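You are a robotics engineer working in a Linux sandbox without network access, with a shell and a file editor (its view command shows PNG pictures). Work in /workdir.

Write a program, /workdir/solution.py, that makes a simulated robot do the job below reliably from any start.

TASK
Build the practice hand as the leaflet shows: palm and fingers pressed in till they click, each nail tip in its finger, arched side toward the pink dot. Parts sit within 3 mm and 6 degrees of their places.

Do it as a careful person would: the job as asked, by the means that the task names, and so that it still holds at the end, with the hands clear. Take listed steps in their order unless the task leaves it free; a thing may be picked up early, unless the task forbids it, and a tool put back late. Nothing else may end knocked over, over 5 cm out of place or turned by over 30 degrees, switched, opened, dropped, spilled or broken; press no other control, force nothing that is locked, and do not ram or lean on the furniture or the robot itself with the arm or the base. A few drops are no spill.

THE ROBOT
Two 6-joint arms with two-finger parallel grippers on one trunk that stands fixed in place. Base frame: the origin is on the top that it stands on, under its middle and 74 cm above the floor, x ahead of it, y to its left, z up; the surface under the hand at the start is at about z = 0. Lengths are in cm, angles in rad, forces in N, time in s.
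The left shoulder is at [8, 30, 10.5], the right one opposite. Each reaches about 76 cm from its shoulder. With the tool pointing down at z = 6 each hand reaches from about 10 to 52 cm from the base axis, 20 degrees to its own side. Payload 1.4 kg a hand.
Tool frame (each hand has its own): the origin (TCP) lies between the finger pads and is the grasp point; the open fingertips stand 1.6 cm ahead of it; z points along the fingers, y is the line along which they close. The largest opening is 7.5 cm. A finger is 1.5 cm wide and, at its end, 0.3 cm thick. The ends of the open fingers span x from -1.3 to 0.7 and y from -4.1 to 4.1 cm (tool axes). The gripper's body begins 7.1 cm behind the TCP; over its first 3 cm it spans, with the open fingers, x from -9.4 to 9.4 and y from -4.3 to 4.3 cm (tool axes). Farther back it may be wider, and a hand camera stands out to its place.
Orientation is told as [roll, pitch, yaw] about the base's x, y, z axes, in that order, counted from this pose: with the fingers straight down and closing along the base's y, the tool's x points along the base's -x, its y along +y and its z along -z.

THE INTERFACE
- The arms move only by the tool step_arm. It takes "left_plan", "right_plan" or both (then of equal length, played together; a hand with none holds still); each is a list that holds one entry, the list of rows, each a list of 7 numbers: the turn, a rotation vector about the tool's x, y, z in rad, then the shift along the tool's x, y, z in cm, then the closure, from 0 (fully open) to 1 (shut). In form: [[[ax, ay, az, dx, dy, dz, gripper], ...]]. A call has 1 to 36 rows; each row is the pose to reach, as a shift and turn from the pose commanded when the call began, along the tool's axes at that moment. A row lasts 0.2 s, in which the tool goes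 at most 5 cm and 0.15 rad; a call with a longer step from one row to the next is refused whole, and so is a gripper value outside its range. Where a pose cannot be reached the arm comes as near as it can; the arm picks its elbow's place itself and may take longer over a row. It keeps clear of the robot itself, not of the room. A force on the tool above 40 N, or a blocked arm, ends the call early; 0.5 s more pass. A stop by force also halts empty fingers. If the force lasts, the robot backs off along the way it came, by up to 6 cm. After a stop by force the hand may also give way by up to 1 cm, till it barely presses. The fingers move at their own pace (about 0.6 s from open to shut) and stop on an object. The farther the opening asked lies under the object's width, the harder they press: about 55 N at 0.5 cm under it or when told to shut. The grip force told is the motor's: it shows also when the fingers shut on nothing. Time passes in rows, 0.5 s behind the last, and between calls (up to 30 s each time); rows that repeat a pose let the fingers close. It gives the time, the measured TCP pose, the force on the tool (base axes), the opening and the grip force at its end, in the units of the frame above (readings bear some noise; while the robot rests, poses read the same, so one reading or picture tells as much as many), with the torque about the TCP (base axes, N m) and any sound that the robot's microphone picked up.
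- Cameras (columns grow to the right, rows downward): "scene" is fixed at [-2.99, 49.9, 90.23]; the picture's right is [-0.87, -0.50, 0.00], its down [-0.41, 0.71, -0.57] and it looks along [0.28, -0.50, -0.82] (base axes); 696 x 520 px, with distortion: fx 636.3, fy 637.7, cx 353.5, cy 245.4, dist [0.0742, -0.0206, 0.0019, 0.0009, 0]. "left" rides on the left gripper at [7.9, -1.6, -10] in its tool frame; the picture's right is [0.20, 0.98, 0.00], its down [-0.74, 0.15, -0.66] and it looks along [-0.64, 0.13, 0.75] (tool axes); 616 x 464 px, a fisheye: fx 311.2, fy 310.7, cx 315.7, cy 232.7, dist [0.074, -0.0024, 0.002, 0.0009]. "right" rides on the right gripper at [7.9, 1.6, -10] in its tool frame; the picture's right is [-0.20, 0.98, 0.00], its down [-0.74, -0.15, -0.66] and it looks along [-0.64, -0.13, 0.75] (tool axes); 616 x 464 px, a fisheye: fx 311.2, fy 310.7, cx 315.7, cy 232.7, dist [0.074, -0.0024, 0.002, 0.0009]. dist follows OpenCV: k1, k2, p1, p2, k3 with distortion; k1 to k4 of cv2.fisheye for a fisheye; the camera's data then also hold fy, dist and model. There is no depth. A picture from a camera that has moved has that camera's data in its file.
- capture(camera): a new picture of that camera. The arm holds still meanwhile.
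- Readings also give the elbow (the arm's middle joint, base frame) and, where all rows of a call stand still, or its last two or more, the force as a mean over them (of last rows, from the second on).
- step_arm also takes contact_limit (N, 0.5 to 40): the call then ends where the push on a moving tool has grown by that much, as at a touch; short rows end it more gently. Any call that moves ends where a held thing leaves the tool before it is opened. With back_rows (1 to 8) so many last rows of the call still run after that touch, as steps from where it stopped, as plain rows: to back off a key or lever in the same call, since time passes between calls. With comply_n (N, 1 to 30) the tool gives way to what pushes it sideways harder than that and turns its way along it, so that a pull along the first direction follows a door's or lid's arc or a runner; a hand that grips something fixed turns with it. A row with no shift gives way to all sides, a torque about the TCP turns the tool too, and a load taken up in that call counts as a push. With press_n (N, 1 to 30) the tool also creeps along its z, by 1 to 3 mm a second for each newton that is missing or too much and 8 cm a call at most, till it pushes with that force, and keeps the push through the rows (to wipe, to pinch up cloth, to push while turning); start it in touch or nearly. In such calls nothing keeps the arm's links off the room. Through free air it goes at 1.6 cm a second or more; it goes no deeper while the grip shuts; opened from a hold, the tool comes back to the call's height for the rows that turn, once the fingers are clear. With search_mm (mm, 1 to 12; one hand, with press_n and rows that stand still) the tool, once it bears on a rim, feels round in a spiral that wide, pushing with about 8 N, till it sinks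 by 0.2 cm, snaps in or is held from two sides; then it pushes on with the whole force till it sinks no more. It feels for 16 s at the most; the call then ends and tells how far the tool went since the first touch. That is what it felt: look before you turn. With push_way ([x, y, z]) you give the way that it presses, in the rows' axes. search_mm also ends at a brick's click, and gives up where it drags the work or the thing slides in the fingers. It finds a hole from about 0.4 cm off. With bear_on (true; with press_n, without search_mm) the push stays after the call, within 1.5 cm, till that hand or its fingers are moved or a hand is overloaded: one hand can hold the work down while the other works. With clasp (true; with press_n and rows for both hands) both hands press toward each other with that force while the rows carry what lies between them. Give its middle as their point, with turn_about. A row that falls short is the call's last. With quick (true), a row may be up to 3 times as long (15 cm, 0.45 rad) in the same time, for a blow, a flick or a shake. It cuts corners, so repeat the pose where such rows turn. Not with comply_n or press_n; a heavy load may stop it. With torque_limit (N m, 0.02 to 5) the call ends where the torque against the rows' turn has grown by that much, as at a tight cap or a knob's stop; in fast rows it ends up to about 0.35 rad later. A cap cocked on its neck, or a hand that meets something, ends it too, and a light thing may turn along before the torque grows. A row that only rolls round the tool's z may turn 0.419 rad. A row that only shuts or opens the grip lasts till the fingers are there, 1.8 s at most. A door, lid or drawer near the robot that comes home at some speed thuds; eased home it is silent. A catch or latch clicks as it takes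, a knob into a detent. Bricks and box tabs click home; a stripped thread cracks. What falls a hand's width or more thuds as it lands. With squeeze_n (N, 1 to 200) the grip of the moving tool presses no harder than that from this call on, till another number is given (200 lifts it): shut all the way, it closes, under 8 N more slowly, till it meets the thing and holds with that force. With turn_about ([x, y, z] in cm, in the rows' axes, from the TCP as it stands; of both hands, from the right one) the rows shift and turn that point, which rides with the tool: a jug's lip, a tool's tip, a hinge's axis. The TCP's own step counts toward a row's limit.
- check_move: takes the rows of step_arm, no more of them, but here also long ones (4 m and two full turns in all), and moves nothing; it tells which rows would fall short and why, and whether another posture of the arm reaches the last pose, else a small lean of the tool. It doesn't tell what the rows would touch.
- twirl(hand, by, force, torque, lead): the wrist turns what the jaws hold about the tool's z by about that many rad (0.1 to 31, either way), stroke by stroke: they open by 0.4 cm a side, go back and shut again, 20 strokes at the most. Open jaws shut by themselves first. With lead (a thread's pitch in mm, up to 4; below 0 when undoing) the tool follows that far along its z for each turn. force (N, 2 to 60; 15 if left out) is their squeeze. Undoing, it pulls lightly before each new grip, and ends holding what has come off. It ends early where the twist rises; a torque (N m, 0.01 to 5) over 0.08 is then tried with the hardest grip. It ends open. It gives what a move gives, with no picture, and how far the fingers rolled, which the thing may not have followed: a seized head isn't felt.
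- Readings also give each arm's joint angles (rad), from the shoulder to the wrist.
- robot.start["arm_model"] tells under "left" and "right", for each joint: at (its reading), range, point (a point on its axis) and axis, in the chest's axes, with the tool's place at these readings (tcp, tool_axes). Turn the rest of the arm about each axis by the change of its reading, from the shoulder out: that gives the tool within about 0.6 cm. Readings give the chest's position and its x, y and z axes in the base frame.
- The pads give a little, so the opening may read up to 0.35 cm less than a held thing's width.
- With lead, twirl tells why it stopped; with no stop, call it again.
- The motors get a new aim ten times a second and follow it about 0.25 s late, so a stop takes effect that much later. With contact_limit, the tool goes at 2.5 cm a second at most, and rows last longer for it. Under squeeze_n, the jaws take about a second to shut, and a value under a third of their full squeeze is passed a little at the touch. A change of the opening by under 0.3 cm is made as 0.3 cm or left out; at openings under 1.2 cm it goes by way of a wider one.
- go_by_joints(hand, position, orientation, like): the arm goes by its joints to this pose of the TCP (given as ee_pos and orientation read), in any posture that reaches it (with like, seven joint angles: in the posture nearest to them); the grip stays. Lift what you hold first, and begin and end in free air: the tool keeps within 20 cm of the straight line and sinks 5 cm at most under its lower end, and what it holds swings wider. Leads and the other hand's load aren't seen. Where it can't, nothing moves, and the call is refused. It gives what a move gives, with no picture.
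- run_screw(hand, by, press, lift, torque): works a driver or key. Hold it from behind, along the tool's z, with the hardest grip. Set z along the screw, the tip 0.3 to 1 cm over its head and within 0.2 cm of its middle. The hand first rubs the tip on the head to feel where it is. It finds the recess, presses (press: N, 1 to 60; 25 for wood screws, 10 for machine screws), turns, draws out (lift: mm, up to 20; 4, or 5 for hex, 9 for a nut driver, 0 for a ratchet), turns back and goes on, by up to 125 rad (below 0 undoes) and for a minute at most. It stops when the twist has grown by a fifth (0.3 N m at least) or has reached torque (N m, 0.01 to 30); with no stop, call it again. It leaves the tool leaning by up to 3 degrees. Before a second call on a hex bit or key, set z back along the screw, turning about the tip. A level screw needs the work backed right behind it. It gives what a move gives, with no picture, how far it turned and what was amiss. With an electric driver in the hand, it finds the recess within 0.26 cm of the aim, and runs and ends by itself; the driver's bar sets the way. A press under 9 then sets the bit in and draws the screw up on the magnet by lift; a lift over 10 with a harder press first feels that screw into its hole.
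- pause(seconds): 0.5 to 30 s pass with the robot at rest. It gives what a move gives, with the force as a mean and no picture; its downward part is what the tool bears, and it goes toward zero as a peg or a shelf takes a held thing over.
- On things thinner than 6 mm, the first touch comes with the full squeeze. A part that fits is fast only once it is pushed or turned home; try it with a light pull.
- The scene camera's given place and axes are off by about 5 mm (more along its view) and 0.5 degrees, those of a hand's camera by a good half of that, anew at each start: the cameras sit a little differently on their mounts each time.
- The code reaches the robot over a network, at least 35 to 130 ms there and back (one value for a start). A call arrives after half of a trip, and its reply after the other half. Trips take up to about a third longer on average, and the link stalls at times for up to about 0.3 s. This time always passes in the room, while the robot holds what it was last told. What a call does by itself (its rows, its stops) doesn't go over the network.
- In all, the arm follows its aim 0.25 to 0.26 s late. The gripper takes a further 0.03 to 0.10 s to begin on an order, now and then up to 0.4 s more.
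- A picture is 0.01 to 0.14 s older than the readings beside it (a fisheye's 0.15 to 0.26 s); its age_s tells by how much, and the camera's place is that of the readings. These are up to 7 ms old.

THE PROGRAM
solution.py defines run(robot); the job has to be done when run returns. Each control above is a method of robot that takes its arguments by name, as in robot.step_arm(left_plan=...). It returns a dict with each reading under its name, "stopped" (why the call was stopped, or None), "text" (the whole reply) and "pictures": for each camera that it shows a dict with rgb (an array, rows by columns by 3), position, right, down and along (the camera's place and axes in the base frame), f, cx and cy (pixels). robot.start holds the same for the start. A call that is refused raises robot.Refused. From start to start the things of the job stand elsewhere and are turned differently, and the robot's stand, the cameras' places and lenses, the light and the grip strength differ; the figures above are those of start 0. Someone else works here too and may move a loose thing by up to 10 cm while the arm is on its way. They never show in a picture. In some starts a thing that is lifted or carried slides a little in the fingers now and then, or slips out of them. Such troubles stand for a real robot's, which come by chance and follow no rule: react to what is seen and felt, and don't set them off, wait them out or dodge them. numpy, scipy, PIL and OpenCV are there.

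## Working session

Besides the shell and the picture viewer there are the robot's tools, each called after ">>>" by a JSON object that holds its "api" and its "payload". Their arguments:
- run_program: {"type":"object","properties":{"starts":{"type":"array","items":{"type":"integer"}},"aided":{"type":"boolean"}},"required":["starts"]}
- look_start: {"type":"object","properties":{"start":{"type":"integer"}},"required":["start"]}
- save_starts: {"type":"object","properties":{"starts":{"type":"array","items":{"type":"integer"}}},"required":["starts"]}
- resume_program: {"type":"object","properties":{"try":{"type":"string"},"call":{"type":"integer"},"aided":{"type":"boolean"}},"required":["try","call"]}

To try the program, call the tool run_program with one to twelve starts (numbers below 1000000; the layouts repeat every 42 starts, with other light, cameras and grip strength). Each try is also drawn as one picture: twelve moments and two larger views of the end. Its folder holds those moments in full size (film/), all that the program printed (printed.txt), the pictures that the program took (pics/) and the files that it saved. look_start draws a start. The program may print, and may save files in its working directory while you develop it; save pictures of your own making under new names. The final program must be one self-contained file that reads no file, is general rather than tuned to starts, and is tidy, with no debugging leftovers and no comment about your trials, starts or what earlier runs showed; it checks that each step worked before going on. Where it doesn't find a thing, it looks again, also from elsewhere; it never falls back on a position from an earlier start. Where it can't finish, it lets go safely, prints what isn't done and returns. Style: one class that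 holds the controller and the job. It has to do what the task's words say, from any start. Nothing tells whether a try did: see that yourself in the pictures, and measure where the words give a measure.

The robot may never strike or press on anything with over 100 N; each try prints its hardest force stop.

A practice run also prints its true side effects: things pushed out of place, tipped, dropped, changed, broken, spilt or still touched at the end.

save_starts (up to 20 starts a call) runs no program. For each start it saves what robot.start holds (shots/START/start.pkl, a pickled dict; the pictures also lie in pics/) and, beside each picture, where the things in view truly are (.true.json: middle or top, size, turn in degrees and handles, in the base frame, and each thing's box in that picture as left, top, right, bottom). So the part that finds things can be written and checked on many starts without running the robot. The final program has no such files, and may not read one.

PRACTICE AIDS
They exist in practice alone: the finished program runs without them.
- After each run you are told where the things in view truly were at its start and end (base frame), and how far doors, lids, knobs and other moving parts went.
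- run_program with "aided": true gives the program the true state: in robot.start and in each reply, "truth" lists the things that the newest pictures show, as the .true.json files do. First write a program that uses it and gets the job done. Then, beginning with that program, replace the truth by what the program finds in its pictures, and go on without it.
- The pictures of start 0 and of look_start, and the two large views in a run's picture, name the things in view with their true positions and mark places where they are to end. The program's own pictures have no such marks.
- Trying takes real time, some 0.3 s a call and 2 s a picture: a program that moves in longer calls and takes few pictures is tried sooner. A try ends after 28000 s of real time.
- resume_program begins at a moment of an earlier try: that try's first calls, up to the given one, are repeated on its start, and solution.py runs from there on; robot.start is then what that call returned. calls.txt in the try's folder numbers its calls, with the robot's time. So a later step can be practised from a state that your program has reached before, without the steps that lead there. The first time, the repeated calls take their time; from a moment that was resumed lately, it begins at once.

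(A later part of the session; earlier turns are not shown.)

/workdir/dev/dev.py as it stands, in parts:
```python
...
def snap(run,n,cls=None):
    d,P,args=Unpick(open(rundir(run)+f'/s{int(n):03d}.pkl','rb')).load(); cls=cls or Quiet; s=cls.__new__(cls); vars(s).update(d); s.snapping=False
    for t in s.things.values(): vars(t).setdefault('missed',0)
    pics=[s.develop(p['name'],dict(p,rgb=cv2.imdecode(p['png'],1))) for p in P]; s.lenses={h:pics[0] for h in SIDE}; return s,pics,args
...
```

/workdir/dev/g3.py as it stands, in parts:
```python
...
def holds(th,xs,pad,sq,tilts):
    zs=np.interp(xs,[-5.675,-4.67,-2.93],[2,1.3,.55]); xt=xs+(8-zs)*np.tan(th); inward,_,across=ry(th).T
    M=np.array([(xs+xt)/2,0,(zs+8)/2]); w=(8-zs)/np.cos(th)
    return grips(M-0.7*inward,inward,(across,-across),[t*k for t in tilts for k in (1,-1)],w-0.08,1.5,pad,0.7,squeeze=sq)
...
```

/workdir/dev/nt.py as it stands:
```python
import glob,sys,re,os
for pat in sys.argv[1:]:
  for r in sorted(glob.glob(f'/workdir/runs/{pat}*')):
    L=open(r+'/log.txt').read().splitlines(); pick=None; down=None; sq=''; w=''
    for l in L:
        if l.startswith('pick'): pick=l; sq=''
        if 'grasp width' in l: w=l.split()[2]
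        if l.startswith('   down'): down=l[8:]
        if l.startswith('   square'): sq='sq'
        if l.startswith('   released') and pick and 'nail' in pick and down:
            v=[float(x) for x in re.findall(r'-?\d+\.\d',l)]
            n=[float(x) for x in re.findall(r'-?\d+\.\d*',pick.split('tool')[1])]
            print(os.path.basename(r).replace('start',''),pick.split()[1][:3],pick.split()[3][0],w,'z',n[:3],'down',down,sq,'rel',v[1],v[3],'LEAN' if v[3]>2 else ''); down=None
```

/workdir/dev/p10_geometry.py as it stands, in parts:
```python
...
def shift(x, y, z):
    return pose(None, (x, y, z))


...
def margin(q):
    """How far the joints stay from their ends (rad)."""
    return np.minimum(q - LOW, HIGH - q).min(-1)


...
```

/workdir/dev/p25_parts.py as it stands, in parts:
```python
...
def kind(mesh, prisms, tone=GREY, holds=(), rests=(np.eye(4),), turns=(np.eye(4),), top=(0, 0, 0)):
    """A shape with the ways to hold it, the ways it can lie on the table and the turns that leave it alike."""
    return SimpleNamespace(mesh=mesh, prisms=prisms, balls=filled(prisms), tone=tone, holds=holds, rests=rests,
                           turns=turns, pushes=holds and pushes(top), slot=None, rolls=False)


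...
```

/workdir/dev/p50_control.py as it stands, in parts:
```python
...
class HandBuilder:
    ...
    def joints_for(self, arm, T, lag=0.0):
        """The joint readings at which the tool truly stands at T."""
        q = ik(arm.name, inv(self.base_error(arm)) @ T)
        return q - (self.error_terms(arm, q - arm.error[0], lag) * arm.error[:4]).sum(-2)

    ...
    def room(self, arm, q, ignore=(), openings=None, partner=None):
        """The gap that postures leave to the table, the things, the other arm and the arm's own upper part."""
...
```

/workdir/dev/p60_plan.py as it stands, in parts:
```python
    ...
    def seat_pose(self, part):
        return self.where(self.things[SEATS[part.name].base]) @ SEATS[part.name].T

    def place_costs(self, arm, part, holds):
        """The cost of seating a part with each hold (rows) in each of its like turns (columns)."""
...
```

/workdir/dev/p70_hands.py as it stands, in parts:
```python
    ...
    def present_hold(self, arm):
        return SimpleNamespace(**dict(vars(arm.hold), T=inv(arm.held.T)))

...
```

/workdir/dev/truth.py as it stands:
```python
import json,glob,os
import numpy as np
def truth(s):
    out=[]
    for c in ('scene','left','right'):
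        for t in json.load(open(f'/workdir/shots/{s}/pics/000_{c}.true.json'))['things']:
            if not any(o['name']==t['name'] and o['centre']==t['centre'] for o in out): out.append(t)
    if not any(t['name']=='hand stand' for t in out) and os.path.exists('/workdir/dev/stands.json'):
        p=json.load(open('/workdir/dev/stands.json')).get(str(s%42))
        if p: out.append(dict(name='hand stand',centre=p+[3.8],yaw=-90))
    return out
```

View /workdir/out/a.png

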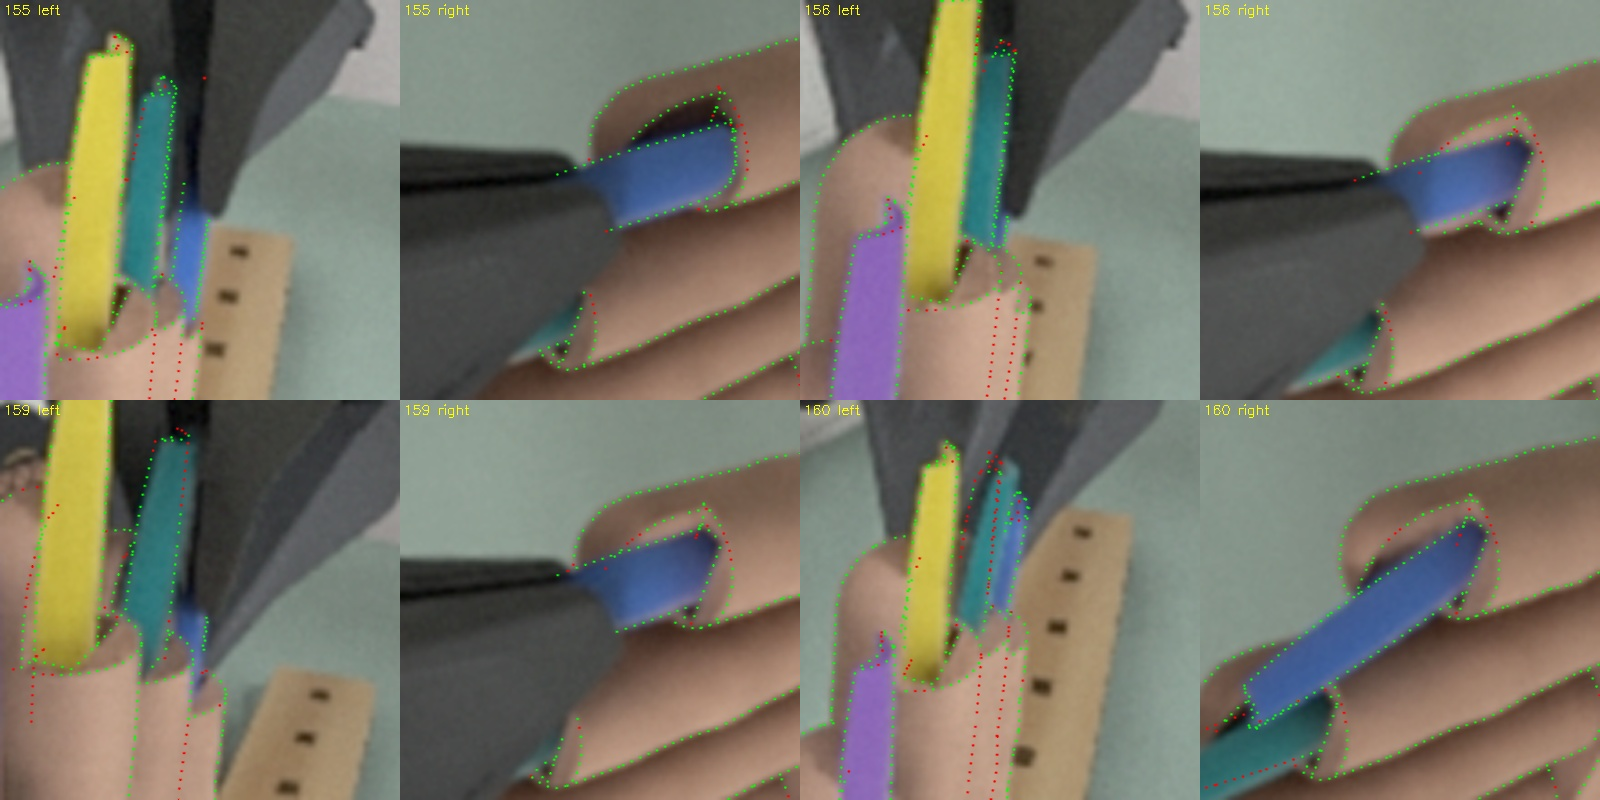

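```bash
cd /workdir/dev; sed -i 's/^import glob,sys,re,os$/import glob,sys,re,os/' nt.py; mv nt.py ntl.py; rm -f __pycache__/nt.*; grep -n "glob" lib.py dev.py | head; cat > e.py <<'E'
from dev import *
def detail(s,arm,part,hold):
    place,seat=SEATS[part.name],s.seat_pose(part); held=hold.T
    way=[1.5*place.aside+2.3*Z,0.6*place.aside+1.2*Z,-0.3*Y,(0.3-2.5*place.lean)*Y]
    tools=seat@np.stack([held,held@shift(0,0,-1.5),held@shift(0,0,-3.5)]+[shift(*p+place.depth*Z)@held for p in way])
    q=s.joints_for(arm,tools); print(arm.name,'z',held[:3,2].round(2),'y',held[:3,1].round(2),'margin',margin(q).round(3),'joint',np.minimum(q-LOW,HIGH-q).argmin(-1),'room',s.room(arm,q,[part],[hold.opening,hold.width],NOBODY).round(2))
for n in (114,118,122,126):
    s,pics,args=snap('038_start107',n); part=s.things['purple nail']; arm=part.parent; detail(s,arm,part,s.present_hold(arm)); detail(s,arm,part,arm.hold)
for h,arm in s.arms.items():
    c=s.place_costs(arm,part,part.kind.holds).min(1); p=np.array([x.cost for x in part.kind.holds])
    for k in np.argsort(c+p)[:5]: print('%.1f'%(c+p)[k],end=' '); detail(s,arm,part,part.kind.holds[k])
E
python e.py; cat lib.py | head -20
```

```text
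lib.py:3:import glob,pickle,time,sys,os
lib.py:5:_src=''.join(open(f).read() for f in sorted(glob.glob('/workdir/dev/p[0-9][0-9]_*.py')))
lib.py:9:def rundir(run): return sorted(glob.glob(f"/workdir/runs/{run}*"),key=len)[0]
right z [-0.82 -0.   -0.57] y [ 0. -1. -0.] margin [0.276 0.295 0.309 0.095 0.133 0.224 0.2  ] joint [2 2 2 2 2 2 2] room [0.34 0.4  1.3  3.   2.09 1.12 1.13]
right z [-0.82  0.   -0.57] y [ 0. -1.  0.] margin [0.278 0.296 0.31  0.096 0.135 0.226 0.201] joint [2 2 2 2 2 2 2] room [0.33 0.37 1.32 3.   2.08 1.09 1.1 ]
right z [-0.82 -0.   -0.57] y [ 0. -1.  0.] margin [0.288 0.306 0.319 0.113 0.15  0.238 0.213] joint [2 2 2 2 2 2 2] room [0.24 0.29 1.24 3.   2.   1.01 1.02]
right z [-0.82  0.   -0.57] y [ 0. -1.  0.] margin [0.277 0.295 0.309 0.095 0.134 0.225 0.201] joint [2 2 2 2 2 2 2] room [0.33 0.37 1.32 3.   2.08 1.09 1.1 ]
right z [-0.82 -0.   -0.58] y [ 0. -1. -0.] margin [0.266 0.285 0.299 0.08  0.12  0.213 0.188] joint [2 2 2 2 2 2 2] room [0.32 0.45 1.24 3.   2.07 1.15 1.15]
right z [-0.82  0.   -0.57] y [ 0. -1.  0.] margin [0.279 0.297 0.311 0.098 0.137 0.227 0.203] joint [2 2 2 2 2 2 2] room [0.33 0.37 1.32 3.   2.08 1.09 1.1 ]
right z [-0.82 -0.   -0.57] y [ 0. -1. -0.] margin [0.284 0.302 0.315 0.106 0.144 0.233 0.208] joint [2 2 2 2 2 2 2] room [0.29 0.32 1.29 3.   2.04 1.05 1.05]
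right z [-0.82  0.   -0.57] y [ 0. -1.  0.] margin [0.276 0.294 0.308 0.095 0.134 0.225 0.2  ] joint [2 2 2 2 2 2 2] room [0.33 0.37 1.32 3.   2.08 1.09 1.1 ]
4.2 left z [ 0.    0.5  -0.87] y [-1.  0.  0.] margin [0.366 0.306 0.224 0.219 0.274 0.326 0.328] joint [3 3 3 3 3 3 3] room [0.27 1.12 3.   3.   1.69 0.62 0.54]
4.3 left z [ 0.    0.64 -0.77] y [-1.  0.  0.] margin [0.558 0.498 0.416 0.409 0.467 0.518 0.523] joint [3 3 3 3 3 3 3] room [0.27 1.16 3.   3.   1.64 0.66 0.5 ]
4.5 left z [ 0.    0.77 -0.64] y [-1.  0.  0.] margin [0.757 0.694 0.608 0.604 0.666 0.717 0.724] joint [3 3 3 3 3 3 3] room [0.26 1.17 3.   2.93 1.58 0.6  0.44]
4.7 left z [ 0.    0.87 -0.5 ] y [-1.  0.  0.] margin [0.938 0.908 0.812 0.816 0.883 0.935 0.944] joint [2 3 3 3 3 3 3] room [0.26 1.17 3.   2.87 1.53 0.53 0.39]
5.1 left z [ 0.    0.94 -0.34] y [-1.  0.  0.] margin [0.745 0.759 0.725 0.796 0.828 0.781 0.783] joint [2 2 4 4 4 2 2] room [0.26 1.16 2.89 2.8  1.47 0.46 0.35]
1.9 right z [-0.82  0.   -0.57] y [ 0. -1.  0.] margin [0.276 0.294 0.308 0.095 0.134 0.225 0.2  ] joint [2 2 2 2 2 2 2] room [0.33 0.37 1.32 3.   2.08 1.09 1.1 ]
2.0 right z [-0.87  0.   -0.5 ] y [ 0. -1.  0.] margin [0.497 0.521 0.544 0.379 0.401 0.461 0.443] joint [2 2 2 2 2 2 2] room [0.2  0.29 1.06 3.   2.03 1.06 1.06]
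2.9 right z [-0.91  0.   -0.42] y [ 0. -1.  0.] margin [0.673 0.702 0.732 0.581 0.597 0.644 0.63 ] joint [2 2 2 2 2 2 2] room [0.08 0.25 0.79 3.   1.98 0.93 0.93]
5.6 right z [ 0.    0.98 -0.17] y [-1.  0.  0.] margin [0.296 0.272 0.241 0.272 0.287 0.291 0.296] joint [4 4 4 4 4 4 4] room [0.25 0.97 2.63 2.74 1.43 0.4  0.32]
6.1 right z [ 0.  1. -0.] y [-1.  0.  0.] margin [0.222 0.193 0.152 0.194 0.211 0.217 0.223] joint [4 4 4 4 4 4 4] room [0.24 0.74 2.41 2.68 1.38 0.36 0.3 ]
import os; os.environ["OMP_NUM_THREADS"]=os.environ["OPENBLAS_NUM_THREADS"]="1"
# dev: everything of the final program plus helpers
import glob,pickle,time,sys,os
import linecache
_src=''.join(open(f).read() for f in sorted(glob.glob('/workdir/dev/p[0-9][0-9]_*.py')))
linecache.cache['all']=(len(_src),None,_src.splitlines(True),'all'); exec(compile(_src,'all','exec'))
np.set_printoptions(precision=3,suppress=True,linewidth=200)
NS=SimpleNamespace; d2r=np.pi/180
def rundir(run): return sorted(glob.glob(f"/workdir/runs/{run}*"),key=len)[0]
def load(run,i): return pickle.load(open(rundir(run)+f'/p{i:03d}.pkl','rb'))
def sheet(ims,cols):
    h=max(i.shape[0] for i in ims); w=max(i.shape[1] for i in ims); rows=-(-len(ims)//cols); S=np.zeros((rows*h,cols*w,3),np.uint8)
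    for k,i in enumerate(ims): S[k//cols*h:k//cols*h+i.shape[0],k%cols*w:k%cols*w+i.shape[1]]=i
    return S
def show(ims,cols,name='a'): cv2.imwrite(f'/workdir/out/{name}.png',sheet(ims,cols))
def draw(pic,items=(),size=400,box=None,text='',pad=12,dots=True,rad=12):
    im=(255*(pic['rgb'][:,:,::-1]/255.)**0.75).astype(np.uint8); P=[]
    for it in items:
        if it.pic is not pic and it.pic['rgb'] is not pic['rgb']: continue
        if hasattr(it,'points') and len(it.points.point): P.append((project(pic,app(it.T,it.points.local)),misfit(it,0.8)[1]))
```

```bash
cd /workdir; ls dev; wc -l dev/p*.py
```

```text
__pycache__
a1.py
a2.py
b1.py
b2.py
b3.py
bl.sh
blind.py
build.py
c1.py
c2.py
c3.py
cams.pkl
col.py
ctl.py
dev.py
e.py
e1.py
e2.py
e3.py
ed.py
expl.py
f1.py
f2.py
g1.py
g2.py
g3.py
k0.py
kin.py
kin_old.py
leaf.py
lg.py
lib.py
lp.sh
m_fing.py
m_palm.py
m_palm2.py
m_rest.py
mock.py
models.py
mv.py
n1.py
n2.py
nl.py
ntl.py
nz.py
old034
p10_geometry.py
p20_shapes.py
p22_space.py
p25_parts.py
p30_vision.py
p35_search.py
p50_control.py
p55_look.py
p57_find.py
p60_plan.py
p70_hands.py
p80_job.py
palm.pkl
pk.py
provoke.py
q1.py
qs.py
r1.py
rel.py
rl.py
roll.py
rs.py
s1.py
seg.sh
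sf.py
sheet.py
short.pkl
sl.py
sol_v1.py
stands.json
t1.py
t2.py
t3.py
t_find.py
t_plan.py
thumb.pkl
tl.py
truth.py
v1.py
v2.py
v3.py
v4.py
vis.py
vs.py
vt.py
vz.py
w1.py
whole.py
why.py
x_collide.py
yw.py
   235 dev/p10_geometry.py
    86 dev/p20_shapes.py
   146 dev/p22_space.py
   185 dev/p25_parts.py
   202 dev/p30_vision.py
    70 dev/p35_search.py
   433 dev/p50_control.py
   154 dev/p55_look.py
   203 dev/p57_find.py
   219 dev/p60_plan.py
   318 dev/p70_hands.py
    76 dev/p80_job.py
    13 dev/pk.py
    17 dev/provoke.py
  2357 total
```

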